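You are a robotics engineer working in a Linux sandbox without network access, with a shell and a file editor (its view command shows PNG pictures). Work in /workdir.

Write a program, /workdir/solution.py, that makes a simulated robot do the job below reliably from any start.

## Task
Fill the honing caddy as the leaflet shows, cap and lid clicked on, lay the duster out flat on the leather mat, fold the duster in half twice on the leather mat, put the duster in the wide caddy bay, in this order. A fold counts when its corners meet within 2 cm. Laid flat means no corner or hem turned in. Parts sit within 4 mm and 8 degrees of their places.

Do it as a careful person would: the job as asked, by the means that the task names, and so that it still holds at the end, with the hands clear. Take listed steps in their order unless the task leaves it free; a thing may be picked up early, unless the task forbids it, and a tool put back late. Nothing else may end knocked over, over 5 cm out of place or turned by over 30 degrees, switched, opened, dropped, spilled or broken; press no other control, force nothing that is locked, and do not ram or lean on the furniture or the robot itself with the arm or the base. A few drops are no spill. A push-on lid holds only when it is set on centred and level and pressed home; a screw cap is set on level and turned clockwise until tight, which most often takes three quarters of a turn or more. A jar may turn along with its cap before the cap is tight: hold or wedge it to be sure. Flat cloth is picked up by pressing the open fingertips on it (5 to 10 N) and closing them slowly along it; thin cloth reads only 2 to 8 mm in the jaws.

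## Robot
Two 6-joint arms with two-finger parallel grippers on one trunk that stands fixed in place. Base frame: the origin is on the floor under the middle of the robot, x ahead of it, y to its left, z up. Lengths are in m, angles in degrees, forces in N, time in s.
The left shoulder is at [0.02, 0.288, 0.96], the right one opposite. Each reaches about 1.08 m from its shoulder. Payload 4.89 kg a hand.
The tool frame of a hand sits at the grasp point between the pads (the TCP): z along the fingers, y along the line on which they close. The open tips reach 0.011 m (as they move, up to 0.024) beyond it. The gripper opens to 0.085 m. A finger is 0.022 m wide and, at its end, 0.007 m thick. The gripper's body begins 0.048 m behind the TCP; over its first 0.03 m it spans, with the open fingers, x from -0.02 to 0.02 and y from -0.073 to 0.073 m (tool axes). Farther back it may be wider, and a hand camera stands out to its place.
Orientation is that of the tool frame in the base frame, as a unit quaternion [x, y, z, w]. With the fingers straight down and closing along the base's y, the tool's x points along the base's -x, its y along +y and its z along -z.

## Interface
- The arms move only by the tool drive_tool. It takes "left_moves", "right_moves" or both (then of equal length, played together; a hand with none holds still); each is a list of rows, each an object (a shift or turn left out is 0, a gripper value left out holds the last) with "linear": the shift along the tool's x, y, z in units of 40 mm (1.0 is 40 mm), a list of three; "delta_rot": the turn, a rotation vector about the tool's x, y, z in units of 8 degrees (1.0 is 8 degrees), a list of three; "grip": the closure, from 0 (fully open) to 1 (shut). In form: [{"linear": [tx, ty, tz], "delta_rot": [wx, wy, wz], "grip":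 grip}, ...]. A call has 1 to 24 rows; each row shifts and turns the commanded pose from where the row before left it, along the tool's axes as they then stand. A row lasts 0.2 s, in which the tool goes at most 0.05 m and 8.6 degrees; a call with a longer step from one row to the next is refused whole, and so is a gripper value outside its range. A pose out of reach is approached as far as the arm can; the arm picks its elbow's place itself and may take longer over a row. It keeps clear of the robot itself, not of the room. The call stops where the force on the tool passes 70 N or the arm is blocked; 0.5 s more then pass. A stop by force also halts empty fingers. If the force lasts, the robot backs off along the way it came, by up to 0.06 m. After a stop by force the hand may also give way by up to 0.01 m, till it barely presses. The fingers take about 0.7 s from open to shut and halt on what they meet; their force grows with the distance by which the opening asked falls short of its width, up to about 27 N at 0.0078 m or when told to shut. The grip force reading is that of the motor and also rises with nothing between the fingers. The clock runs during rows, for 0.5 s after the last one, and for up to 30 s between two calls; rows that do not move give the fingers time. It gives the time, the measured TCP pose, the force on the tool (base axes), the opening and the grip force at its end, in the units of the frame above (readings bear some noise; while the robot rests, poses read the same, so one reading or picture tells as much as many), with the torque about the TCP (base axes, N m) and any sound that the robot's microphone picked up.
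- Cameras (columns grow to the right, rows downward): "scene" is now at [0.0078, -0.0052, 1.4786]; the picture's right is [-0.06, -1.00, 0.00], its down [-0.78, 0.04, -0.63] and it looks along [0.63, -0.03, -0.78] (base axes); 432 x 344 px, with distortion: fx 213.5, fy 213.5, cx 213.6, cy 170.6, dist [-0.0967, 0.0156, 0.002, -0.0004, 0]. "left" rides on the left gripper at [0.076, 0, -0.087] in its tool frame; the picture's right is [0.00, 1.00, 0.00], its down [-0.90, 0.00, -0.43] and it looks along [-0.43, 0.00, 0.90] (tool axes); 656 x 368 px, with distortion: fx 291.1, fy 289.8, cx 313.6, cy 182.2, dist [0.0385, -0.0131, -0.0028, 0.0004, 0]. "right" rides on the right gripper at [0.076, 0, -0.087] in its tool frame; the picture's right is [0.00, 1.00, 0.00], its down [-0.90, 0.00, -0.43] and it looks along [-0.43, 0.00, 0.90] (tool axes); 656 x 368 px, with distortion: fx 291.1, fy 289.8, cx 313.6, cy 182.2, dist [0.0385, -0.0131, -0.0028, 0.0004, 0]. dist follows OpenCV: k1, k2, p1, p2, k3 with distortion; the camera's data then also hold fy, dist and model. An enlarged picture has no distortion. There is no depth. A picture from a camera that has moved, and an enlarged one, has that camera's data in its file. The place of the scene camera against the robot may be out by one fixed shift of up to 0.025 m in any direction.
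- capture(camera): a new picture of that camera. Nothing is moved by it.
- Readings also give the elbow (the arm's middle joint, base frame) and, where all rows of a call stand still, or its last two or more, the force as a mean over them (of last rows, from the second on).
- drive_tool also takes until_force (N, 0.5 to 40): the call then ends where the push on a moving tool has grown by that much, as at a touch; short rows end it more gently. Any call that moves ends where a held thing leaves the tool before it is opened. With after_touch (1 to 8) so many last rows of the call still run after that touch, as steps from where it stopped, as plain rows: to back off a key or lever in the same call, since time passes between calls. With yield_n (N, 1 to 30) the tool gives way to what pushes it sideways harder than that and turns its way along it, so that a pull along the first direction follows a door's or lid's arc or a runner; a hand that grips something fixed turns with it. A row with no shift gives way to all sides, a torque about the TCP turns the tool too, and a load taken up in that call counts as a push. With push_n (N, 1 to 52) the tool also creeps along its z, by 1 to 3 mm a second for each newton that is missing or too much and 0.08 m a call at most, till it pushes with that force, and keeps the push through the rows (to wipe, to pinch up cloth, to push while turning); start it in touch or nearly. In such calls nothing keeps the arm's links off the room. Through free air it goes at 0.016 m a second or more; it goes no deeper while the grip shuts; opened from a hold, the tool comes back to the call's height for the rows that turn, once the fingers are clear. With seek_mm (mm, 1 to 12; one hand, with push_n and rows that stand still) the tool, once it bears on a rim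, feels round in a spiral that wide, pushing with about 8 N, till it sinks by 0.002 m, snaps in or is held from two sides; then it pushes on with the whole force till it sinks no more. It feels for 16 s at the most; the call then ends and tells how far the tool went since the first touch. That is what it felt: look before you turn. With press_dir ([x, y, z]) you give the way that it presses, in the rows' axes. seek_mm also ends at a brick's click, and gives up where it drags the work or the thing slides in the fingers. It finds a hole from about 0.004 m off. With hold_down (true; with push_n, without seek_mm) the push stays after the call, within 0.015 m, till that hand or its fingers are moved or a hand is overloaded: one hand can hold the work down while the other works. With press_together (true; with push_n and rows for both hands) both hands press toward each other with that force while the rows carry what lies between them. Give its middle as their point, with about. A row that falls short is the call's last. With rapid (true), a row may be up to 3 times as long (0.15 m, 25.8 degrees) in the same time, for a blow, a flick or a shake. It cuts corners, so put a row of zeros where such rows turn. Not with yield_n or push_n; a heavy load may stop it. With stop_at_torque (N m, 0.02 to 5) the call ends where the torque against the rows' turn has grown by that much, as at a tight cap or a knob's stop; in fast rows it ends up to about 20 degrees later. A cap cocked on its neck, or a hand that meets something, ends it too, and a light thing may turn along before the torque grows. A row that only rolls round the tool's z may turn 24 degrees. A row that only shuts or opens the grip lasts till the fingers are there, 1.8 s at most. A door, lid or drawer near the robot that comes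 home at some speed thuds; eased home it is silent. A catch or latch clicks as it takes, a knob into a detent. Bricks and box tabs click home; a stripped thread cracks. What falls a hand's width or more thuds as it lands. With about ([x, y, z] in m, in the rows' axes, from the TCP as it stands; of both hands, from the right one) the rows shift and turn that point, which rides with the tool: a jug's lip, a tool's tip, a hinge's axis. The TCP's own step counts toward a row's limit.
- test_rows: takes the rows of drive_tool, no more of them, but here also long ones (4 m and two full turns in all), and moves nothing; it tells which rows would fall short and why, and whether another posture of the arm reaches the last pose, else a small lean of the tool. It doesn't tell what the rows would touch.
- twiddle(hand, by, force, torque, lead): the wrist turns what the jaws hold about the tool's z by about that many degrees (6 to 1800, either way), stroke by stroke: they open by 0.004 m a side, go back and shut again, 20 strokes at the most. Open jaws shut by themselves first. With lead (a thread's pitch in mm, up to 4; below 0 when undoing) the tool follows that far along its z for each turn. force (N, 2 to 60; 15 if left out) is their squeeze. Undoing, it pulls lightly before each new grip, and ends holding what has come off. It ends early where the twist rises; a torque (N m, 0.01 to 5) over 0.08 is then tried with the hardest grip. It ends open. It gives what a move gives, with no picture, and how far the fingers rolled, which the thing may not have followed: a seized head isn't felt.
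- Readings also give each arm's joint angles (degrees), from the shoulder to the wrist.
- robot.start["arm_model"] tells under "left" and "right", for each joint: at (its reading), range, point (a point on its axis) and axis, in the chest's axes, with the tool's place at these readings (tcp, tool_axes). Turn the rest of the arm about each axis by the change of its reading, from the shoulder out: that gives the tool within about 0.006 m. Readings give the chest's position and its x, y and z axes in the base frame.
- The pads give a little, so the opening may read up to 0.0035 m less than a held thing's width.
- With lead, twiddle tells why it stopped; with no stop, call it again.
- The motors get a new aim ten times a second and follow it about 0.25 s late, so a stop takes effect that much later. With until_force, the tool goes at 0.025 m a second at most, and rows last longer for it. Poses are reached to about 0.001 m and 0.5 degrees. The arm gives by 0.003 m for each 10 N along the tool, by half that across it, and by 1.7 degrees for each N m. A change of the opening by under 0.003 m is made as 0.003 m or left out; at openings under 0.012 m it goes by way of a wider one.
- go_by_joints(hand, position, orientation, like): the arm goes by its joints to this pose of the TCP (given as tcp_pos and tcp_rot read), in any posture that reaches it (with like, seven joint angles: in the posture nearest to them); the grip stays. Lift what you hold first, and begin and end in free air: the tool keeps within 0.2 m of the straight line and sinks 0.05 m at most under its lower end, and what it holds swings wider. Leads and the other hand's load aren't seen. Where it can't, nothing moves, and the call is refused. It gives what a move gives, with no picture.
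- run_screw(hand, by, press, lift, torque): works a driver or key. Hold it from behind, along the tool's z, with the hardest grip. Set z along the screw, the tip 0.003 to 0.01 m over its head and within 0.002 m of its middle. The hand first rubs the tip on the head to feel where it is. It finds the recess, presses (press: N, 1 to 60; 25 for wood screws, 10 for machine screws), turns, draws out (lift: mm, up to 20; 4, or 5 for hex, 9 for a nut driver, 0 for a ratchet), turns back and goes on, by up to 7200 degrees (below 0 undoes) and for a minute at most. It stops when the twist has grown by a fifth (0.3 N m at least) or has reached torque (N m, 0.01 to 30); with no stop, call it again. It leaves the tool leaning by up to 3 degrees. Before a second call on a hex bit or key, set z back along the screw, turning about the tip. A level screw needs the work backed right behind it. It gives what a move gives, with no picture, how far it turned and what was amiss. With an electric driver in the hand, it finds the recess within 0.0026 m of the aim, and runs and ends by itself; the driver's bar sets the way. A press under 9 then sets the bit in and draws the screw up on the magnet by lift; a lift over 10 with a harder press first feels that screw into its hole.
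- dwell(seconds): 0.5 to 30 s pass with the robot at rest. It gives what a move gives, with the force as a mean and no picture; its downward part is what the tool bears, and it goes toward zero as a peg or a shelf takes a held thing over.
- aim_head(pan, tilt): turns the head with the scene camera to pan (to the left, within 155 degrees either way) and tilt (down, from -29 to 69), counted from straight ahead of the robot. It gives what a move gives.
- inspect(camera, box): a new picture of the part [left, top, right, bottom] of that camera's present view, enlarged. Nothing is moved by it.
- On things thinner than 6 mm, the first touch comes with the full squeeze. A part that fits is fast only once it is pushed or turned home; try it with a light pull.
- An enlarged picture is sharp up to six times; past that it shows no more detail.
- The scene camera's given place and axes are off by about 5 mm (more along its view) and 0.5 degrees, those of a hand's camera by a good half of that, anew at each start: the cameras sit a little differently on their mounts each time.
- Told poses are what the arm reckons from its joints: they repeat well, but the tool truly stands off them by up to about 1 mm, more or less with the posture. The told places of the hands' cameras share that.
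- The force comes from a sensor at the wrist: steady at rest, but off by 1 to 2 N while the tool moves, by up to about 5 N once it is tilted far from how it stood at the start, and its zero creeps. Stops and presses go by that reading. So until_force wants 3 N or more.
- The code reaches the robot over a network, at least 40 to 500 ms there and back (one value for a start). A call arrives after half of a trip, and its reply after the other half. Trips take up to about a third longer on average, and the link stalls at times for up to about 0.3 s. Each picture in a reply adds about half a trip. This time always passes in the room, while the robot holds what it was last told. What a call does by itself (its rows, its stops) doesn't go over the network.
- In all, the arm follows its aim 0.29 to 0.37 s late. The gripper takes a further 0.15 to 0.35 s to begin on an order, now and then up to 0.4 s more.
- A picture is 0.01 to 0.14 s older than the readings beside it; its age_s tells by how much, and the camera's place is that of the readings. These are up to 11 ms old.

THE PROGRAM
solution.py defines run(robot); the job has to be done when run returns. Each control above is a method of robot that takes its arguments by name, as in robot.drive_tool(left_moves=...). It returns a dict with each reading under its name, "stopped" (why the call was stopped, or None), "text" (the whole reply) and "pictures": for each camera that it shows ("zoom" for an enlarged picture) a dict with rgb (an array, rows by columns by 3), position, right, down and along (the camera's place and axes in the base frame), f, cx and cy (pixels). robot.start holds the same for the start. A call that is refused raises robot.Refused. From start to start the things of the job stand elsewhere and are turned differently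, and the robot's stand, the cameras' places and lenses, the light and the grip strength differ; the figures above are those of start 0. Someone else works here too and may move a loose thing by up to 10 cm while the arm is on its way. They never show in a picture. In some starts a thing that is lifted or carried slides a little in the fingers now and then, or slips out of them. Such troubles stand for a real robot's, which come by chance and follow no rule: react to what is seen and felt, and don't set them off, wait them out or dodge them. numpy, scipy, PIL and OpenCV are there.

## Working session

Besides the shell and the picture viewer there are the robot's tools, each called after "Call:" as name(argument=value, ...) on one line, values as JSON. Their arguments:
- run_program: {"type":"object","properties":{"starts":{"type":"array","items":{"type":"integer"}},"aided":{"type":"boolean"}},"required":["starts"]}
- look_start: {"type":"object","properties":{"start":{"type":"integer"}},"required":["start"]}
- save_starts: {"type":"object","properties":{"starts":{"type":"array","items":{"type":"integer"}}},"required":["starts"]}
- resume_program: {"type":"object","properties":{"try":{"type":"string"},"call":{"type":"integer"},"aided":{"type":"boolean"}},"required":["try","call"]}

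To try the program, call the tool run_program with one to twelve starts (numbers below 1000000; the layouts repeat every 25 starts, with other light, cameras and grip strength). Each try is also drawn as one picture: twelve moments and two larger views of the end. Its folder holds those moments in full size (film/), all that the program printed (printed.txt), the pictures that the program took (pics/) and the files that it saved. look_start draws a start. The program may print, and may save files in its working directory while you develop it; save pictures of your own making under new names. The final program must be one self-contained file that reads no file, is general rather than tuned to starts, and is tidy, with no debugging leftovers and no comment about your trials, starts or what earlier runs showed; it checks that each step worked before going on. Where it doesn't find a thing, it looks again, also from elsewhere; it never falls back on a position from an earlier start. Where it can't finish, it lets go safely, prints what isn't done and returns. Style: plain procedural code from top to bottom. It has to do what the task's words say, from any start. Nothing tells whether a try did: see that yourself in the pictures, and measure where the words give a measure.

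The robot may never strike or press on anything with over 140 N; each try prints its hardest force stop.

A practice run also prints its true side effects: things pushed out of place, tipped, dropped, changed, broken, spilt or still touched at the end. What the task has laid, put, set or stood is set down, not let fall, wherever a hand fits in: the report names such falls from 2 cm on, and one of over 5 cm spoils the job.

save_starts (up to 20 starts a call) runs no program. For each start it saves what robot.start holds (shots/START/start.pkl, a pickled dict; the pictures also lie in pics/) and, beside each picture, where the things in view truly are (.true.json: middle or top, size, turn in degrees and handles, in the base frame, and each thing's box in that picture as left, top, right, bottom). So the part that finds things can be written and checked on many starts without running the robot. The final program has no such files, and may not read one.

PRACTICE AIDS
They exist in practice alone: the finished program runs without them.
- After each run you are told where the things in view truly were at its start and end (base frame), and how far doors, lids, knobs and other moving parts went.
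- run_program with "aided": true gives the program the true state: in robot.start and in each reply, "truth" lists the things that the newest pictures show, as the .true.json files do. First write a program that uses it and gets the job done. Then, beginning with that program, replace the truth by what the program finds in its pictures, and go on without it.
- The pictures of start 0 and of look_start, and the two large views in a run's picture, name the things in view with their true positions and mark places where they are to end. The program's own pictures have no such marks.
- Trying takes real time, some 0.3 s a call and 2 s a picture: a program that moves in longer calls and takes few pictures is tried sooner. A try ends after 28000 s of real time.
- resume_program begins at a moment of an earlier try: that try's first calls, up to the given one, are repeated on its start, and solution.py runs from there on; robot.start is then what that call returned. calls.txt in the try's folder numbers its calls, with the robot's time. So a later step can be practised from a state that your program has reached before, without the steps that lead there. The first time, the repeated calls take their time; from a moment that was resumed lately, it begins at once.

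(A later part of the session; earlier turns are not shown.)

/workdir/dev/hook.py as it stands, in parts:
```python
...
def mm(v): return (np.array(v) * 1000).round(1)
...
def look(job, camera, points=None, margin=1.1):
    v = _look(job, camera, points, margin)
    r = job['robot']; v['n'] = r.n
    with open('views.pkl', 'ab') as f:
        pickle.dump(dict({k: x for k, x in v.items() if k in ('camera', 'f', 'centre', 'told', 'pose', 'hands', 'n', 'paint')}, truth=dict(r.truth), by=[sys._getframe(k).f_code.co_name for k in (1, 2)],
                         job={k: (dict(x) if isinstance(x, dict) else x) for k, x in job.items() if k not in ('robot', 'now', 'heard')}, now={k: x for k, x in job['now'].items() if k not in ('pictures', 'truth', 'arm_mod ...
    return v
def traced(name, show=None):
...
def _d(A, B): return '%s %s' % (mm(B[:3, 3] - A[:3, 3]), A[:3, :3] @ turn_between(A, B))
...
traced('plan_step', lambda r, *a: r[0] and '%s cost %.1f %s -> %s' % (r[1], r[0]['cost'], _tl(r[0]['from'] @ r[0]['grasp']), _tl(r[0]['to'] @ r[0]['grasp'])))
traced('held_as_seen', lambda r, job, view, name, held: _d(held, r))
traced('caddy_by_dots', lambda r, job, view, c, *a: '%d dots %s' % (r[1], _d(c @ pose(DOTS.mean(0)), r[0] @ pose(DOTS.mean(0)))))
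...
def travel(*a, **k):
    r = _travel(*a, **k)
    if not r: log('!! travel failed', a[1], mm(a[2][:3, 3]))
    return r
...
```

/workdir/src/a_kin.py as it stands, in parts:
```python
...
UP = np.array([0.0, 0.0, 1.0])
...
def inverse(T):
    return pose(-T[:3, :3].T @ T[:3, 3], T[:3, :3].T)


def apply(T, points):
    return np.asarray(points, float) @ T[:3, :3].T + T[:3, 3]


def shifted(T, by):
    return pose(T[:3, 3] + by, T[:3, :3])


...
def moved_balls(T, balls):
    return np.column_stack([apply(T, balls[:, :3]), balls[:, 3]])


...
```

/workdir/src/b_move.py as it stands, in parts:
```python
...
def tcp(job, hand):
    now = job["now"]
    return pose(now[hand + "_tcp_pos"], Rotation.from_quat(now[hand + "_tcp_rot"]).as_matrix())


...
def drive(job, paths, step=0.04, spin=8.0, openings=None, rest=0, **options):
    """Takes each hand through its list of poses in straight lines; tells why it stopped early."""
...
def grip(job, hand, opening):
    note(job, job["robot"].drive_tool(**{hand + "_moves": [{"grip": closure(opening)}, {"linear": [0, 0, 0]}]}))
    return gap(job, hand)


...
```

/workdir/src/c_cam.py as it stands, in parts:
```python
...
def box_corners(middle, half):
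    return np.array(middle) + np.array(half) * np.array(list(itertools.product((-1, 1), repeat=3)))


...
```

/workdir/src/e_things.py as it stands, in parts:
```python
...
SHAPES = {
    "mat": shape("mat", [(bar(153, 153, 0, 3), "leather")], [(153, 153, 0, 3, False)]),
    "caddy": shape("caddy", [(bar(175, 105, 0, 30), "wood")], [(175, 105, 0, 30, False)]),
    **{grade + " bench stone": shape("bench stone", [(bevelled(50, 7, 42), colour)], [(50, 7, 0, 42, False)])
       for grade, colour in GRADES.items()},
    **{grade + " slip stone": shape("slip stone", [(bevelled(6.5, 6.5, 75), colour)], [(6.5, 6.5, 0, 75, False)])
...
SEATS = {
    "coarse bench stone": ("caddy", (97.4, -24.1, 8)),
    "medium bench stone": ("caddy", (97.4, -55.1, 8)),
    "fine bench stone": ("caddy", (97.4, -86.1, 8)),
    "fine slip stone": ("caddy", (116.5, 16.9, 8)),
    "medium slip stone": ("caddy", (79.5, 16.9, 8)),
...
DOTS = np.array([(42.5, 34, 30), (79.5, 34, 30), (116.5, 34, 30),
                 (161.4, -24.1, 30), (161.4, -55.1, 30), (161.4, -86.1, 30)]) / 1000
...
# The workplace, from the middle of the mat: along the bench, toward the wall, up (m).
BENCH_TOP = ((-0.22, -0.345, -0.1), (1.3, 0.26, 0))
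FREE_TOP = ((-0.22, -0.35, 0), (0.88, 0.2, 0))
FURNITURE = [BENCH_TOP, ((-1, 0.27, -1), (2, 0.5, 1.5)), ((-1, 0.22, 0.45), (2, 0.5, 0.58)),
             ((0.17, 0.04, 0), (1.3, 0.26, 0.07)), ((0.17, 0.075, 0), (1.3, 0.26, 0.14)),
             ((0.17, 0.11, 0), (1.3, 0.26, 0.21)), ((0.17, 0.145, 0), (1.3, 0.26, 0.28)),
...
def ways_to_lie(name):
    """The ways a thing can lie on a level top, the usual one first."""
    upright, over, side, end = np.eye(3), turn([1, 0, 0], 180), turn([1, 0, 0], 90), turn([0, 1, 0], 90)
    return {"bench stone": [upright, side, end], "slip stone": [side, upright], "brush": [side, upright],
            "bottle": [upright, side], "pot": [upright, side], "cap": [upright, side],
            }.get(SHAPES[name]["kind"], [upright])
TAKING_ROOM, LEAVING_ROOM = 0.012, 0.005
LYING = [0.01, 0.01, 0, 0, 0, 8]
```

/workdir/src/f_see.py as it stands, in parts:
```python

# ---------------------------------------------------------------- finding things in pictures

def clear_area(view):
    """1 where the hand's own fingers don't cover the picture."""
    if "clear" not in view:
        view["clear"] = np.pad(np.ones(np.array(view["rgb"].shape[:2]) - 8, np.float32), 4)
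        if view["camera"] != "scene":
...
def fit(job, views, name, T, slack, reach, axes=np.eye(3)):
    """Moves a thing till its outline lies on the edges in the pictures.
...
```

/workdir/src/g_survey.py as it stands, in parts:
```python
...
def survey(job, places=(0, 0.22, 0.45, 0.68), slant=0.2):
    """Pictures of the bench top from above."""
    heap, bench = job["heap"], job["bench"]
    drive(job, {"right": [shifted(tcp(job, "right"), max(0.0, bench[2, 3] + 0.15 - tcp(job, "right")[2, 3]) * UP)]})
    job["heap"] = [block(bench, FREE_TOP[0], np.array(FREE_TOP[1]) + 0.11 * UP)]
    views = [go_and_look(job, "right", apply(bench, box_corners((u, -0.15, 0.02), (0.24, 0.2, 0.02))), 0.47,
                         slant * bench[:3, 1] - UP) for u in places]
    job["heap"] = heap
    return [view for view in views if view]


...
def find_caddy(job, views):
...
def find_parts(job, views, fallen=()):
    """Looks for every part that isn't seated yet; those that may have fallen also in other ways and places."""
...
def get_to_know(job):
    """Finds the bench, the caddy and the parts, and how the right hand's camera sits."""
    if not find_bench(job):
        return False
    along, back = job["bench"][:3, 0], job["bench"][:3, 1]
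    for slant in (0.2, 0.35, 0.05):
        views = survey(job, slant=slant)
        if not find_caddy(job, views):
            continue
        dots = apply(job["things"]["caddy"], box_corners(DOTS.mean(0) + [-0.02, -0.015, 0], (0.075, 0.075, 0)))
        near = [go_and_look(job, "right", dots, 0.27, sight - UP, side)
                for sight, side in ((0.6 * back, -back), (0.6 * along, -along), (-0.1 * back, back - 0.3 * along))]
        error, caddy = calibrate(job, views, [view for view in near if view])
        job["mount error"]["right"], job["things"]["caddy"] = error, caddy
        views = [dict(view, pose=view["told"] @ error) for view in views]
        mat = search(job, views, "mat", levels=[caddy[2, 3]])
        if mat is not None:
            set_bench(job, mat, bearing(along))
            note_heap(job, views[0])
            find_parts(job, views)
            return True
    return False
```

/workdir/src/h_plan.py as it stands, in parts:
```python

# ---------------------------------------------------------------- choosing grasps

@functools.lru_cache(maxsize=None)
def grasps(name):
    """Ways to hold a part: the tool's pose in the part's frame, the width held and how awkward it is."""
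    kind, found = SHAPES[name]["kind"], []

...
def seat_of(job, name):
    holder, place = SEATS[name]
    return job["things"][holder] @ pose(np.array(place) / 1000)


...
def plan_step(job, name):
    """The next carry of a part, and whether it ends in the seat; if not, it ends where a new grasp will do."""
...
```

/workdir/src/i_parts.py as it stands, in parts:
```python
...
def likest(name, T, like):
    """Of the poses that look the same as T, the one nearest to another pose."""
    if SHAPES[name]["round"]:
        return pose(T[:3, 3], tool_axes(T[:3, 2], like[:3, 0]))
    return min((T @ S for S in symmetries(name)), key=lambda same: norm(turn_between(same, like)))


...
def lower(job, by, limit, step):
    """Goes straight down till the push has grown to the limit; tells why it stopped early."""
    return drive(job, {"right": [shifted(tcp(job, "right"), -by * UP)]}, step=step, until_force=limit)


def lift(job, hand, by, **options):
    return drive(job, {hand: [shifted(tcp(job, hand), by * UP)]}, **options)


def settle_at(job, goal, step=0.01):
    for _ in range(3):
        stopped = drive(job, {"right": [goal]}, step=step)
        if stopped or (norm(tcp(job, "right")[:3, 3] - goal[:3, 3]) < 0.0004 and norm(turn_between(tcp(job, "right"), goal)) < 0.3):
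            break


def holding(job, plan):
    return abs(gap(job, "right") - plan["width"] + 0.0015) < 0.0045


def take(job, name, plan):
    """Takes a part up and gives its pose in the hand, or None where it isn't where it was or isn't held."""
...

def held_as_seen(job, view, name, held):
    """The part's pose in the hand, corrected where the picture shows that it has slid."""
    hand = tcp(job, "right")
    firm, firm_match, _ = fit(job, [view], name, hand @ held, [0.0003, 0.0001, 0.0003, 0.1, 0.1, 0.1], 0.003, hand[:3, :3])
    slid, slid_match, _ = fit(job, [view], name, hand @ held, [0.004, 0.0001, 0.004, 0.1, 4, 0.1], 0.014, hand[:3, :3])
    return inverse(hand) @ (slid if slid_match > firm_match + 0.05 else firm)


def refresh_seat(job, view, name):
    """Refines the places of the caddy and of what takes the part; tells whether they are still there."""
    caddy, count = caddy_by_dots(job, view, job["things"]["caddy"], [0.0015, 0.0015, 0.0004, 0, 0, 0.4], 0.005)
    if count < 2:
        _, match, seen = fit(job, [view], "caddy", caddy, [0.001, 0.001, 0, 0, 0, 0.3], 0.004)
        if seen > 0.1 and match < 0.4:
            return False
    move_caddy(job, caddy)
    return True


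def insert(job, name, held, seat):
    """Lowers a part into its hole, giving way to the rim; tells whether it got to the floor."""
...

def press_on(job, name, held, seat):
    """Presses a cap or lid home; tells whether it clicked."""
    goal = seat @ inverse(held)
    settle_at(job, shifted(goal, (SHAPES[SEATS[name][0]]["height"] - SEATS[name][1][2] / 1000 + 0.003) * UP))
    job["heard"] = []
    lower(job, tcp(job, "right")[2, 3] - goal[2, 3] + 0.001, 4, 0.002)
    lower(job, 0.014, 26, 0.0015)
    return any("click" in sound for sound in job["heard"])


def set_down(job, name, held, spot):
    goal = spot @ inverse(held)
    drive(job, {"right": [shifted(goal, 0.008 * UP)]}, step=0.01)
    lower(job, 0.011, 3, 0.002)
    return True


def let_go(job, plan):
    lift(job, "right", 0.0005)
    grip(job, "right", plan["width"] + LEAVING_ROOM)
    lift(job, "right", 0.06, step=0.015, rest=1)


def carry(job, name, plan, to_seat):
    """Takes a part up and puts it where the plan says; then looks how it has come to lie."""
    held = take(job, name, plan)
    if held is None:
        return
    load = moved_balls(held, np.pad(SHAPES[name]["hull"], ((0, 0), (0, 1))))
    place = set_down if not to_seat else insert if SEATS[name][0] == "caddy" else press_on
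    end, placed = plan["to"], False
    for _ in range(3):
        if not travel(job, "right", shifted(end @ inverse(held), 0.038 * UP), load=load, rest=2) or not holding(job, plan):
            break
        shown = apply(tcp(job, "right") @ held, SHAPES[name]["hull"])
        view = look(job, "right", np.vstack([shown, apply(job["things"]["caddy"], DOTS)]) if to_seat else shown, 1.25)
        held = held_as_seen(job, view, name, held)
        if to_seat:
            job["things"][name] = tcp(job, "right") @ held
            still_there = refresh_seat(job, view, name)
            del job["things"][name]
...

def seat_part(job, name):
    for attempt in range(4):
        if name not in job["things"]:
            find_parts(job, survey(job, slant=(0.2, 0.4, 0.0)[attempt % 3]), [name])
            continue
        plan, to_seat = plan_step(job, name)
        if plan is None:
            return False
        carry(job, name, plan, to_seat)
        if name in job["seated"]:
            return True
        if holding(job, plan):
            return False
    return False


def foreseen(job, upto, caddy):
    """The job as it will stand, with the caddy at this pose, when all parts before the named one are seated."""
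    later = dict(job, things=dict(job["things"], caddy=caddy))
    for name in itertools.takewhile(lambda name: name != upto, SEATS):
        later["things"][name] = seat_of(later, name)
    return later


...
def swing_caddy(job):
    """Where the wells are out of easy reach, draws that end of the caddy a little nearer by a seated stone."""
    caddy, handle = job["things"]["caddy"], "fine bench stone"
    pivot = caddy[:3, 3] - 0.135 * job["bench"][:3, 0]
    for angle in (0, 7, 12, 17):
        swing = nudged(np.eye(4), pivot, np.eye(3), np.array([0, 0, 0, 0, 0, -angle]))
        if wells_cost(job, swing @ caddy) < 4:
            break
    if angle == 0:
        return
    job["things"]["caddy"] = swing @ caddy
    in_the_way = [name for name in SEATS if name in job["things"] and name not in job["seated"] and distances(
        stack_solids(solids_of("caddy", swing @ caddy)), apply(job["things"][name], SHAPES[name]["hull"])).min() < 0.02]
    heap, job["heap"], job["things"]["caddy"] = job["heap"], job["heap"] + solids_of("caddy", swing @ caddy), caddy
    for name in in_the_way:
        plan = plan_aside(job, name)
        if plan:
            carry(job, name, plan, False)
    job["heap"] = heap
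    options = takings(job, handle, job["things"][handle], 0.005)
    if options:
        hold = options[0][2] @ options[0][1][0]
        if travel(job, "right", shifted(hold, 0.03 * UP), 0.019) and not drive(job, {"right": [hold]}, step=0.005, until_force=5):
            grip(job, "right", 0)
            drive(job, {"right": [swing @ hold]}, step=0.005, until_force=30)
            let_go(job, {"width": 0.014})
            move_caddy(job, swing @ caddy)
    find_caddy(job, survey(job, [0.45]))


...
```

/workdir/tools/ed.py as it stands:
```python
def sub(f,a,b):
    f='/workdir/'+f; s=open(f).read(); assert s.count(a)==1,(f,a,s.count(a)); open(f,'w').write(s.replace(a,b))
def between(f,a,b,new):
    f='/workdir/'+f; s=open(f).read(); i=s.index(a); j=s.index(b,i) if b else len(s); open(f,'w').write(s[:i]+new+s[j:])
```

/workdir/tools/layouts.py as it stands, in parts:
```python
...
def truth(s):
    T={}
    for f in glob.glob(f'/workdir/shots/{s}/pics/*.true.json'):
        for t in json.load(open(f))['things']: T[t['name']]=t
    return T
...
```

View /workdir/pics/m1.png

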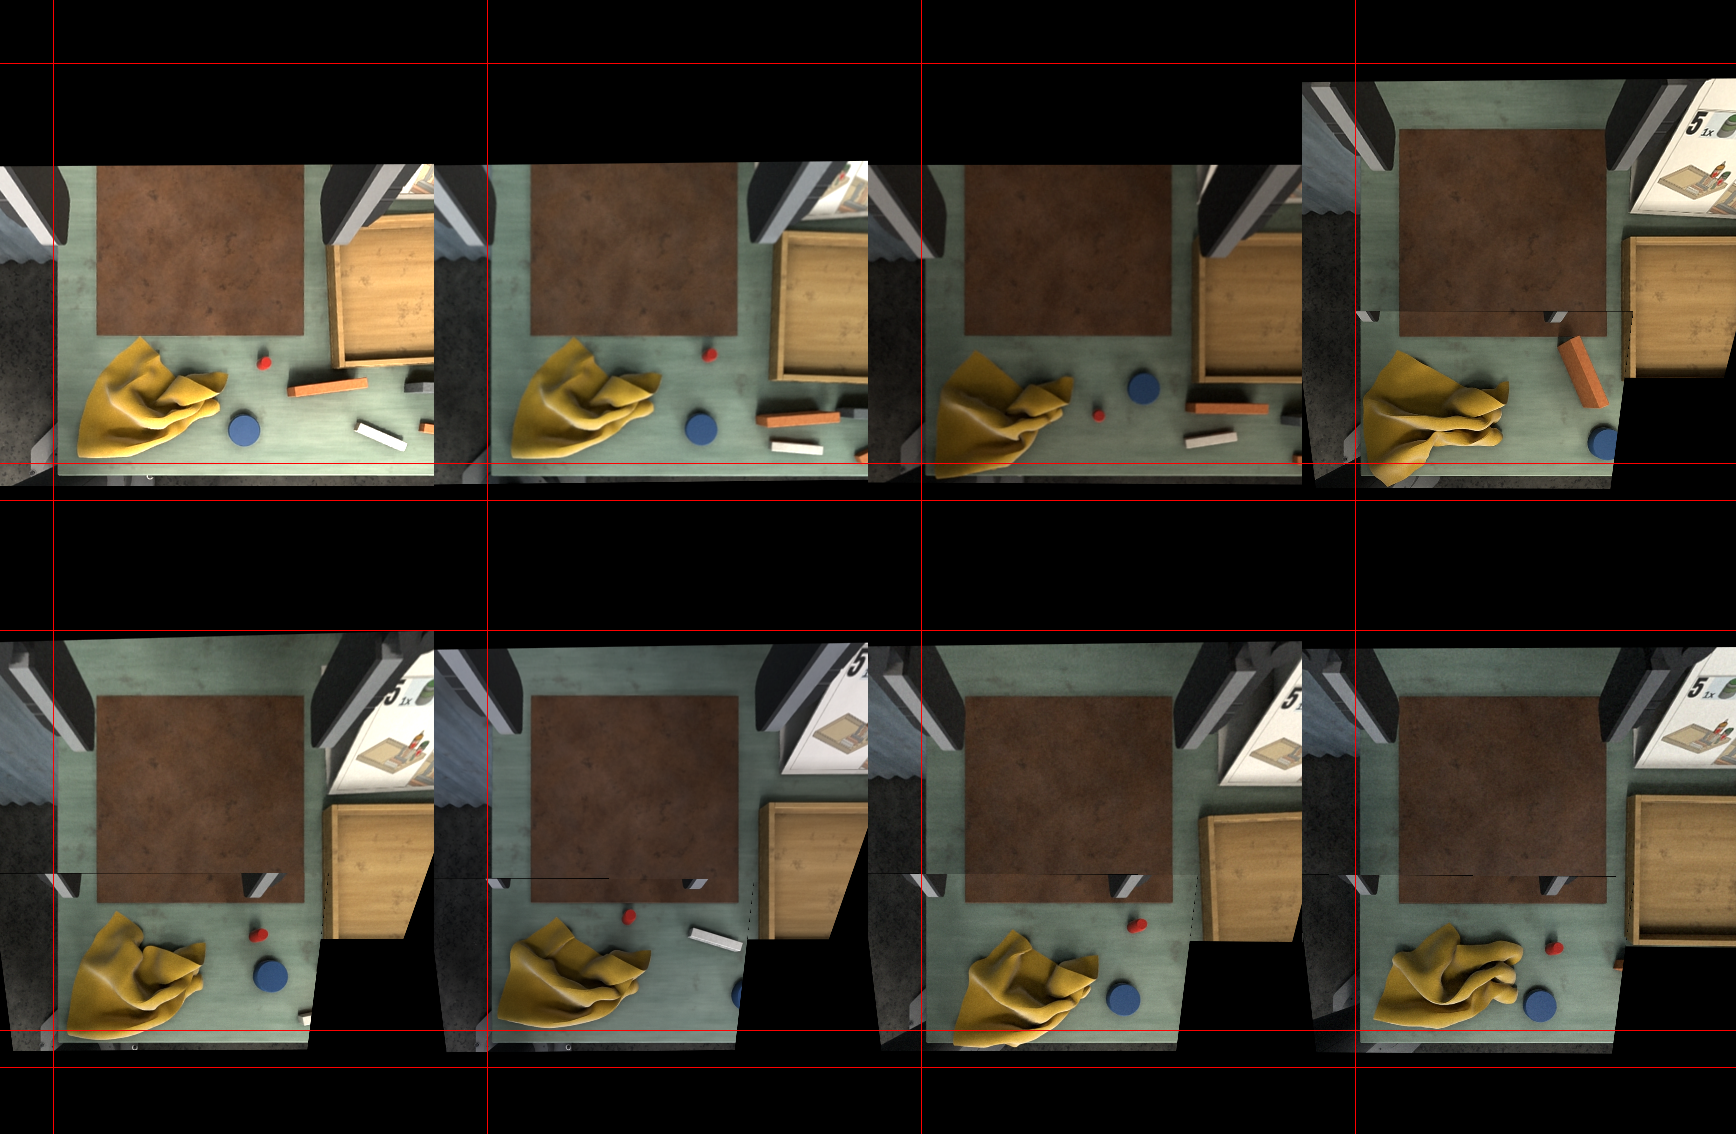

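```bash
cd /workdir && python - <<'E'
import sys; sys.path.insert(0,'tools')
from ed import *
sub('src/e_things.py','''BENCH_TOP = ((-0.22, -0.345, -0.1), (1.3, 0.26, 0))
FREE_TOP = ((-0.22, -0.35, 0), (0.88, 0.2, 0))''','''BENCH_TOP = ((-0.213, -0.363, -0.1), (1.3, 0.26, 0))
FREE_TOP = ((-0.22, -0.37, 0), (0.88, 0.25, 0))''')
sub('src/e_things.py','''             ((0.17, 0.04, 0), (1.3''','''             ((0.17, 0.01, -0.1), (0.62, 0.26, 0.015)),
             ((0.17, 0.04, 0), (1.3''')
sub('src/e_things.py','''[upright])
TAKING_ROOM, LEAVING_ROOM = 0.012, 0.005
LYING = [0.01, 0.01, 0, 0, 0, 8]
''','''[upright])
''')
sub('src/f_see.py','''in pictures

''','''in pictures

LYING = [0.01, 0.01, 0, 0, 0, 8]


''')
sub('src/h_plan.py','''choosing grasps

''','''choosing grasps

TAKING_ROOM, LEAVING_ROOM = 0.012, 0.005


''')
sub('src/g_survey.py','box_corners((u, -0.15, 0.02), (0.24, 0.2, 0.02))), 0.47,','box_corners((u, -0.18, 0.02), (0.24, 0.22, 0.02))), 0.49,')
sub('src/g_survey.py','''            find_parts(job, views)
            return True
    return False''','''            find_parts(job, views)
            if all(name in job["things"] for name in SEATS):
                return True
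    return bool(job["heap"])''')
sub('src/i_parts.py','< 0.0004 and','< 0.0006 and')
between('src/i_parts.py','def held_as_seen','def refresh_seat','''def held_as_seen(job, view, name, held):
    """The part's pose in the hand, corrected where the picture shows that it has slid."""
    hand = tcp(job, "right")
    _, firm_match, _ = fit(job, [view], name, hand @ held, [0.0003, 0.0003, 0.0003, 0.1, 0.1, 0.1], 0.002, hand[:3, :3])
    slid, slid_match, _ = fit(job, [view], name, hand @ held, [0.003, 0.0001, 0.003, 0.1, 4, 0.1], 0.014, hand[:3, :3])
    return inverse(hand) @ slid if slid_match > firm_match + 0.15 else held


''')
between('src/i_parts.py','def press_on','def seat_part','''def press_on(job, name, held, seat):
    """Presses a cap or lid home; tells whether it clicked."""
    goal = seat @ inverse(held)
    settle_at(job, shifted(goal, (SHAPES[SEATS[name][0]]["height"] - SEATS[name][1][2] / 1000 + 0.003) * UP))
    job["heard"] = []
    lower(job, tcp(job, "right")[2, 3] - goal[2, 3] + 0.004, 4, 0.002)
    if tcp(job, "right")[2, 3] - goal[2, 3] > 0.008:
        return False
    for push in (24, 10):
        lower(job, 0.014, push, 0.0015)
        if any("snap" in sound or "click" in sound for sound in job["heard"]):
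            return True
    return False


def set_down(job, name, held, spot):
    """Lowers a part till it touches; tells whether that was on the bench."""
    goal = spot @ inverse(held)
    drive(job, {"right": [shifted(goal, 0.02 * UP)]}, step=0.01)
    lower(job, 0.028, 3, 0.003)
    return tcp(job, "right")[2, 3] - goal[2, 3] < 0.009


def let_go(job, width):
    lift(job, "right", 0.0005)
    grip(job, "right", width + LEAVING_ROOM)
    lift(job, "right", 0.06, step=0.015, rest=1)


def bring_over(job, name, held, end):
    load = moved_balls(held, np.pad(SHAPES[name]["hull"], ((0, 0), (0, 1))))
    return travel(job, "right", shifted(end @ inverse(held), 0.038 * UP), load=load, rest=2)


def deliver(job, name, plan, held, to_seat):
    """Puts the held part where the plan says; gives its pose there, or None, and its pose in the hand."""
    place = set_down if not to_seat else insert if SEATS[name][0] == "caddy" else press_on
    end = plan["to"]
    for _ in range(3):
        if not bring_over(job, name, held, end) or not holding(job, plan):
            break
        shown = apply(tcp(job, "right") @ held, SHAPES[name]["hull"])
        view = look(job, "right", np.vstack([shown, apply(job["things"]["caddy"], DOTS)]) if to_seat else shown, 1.25)
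        held = held_as_seen(job, view, name, held)
        if to_seat:
            job["things"][name] = tcp(job, "right") @ held
            still_there = refresh_caddy(job, view)
            del job["things"][name]
            if not still_there and not find_caddy(job, [look(job, "right")]):
                break
            end = likest(name, seat_of(job, name), end)
            if not still_there:
                continue
        if place(job, name, held, end) and holding(job, plan):
            return end, held
        lift(job, "right", 0.012, step=0.006)
    return None, held


def carry(job, name, plan, to_seat):
    """Takes a part to where the plan says, or else back to where it lay; then looks whether it is there."""
    held = take(job, name, plan)
    if held is None:
        return
    end, held = deliver(job, name, plan, held, to_seat)
    if end is None and holding(job, plan):
        end, to_seat = plan["from"], False
        if bring_over(job, name, held, end):
            set_down(job, name, held, end)
        else:
            lower(job, 0.15, 3, 0.005)
    if not holding(job, plan):
        return
    let_go(job, plan["width"])
    shown = apply(end, SHAPES[name]["hull"])
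    view = look(job, "right", np.vstack([shown, apply(job["things"]["caddy"], DOTS)]) if to_seat else shown, 1.3)
    _, match, seen = fit(job, [view], name, end, [0.001, 0.001, 0.001, 0.3, 0.3, 1], 0.004)
    if match > 0.5 or seen < 0.2:
        job["things"][name] = end
        if to_seat:
            job["seated"].append(name)
            refresh_caddy(job, view)


''')
between('src/i_parts.py','def refresh_seat','    caddy, count','''def refresh_caddy(job, view):
    """Refines the place of the caddy; tells whether it is still there."""
''')
between('src/i_parts.py','def seat_part','def foreseen','''def seat_part(job, name):
    """Finds a part and brings it to its seat, anew after each mishap; tells whether it sits there."""
    slants = [0.2, 0.4, 0.0] * 2
    for _ in range(12):
        if name not in job["things"]:
            if not slants:
                break
            views = survey(job, slant=slants.pop(0))
            find_caddy(job, views)
            find_parts(job, views, [name])
            continue
        plan, to_seat = plan_step(job, name)
        if plan is None:
            break
        carry(job, name, plan, to_seat)
        if name in job["seated"]:
            return True
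    return False


''')
sub('src/i_parts.py','let_go(job, {"width": 0.014})','let_go(job, 0.014)')
sub('dev/hook.py',"traced('held_as_seen', lambda r, job, view, name, held: _d(held, r))","""_NAMES = {'brush': 'brass wire brush', 'bottle': 'honing oil bottle', 'pot': 'polishing paste pot', 'cap': 'nozzle cap', 'lid': 'paste pot lid', 'caddy': 'honing caddy', 'mat': 'leather mat'}
def _off(job, name, T):
    t = job['robot'].truth.get(_NAMES.get(name, name))
    return 'TRUE off %s tilt %s' % (mm(t['centre'] - apply(T, SHAPES[name]['middle'])), t['tilt']) if t else ''
traced('held_as_seen', lambda r, job, view, name, held: _d(held, r) + _off(job, name, tcp(job, 'right') @ held))
_has = held_as_seen
def held_as_seen(job, view, name, held):
    with open('held.pkl', 'ab') as f: pickle.dump((view['n'], name, held), f)
    return _has(job, view, name, held)""")
E
tools/build.sh dev/hook.py; grep -h heard runs/015_start3/log.txt | cut -c1-250
```

```text
#225   . 396.7 {'until_force': 26} r10 [1007.8 -286.5  812.9] F[-2.9  0.5 19.2] g46.8 !! heard: snap
```

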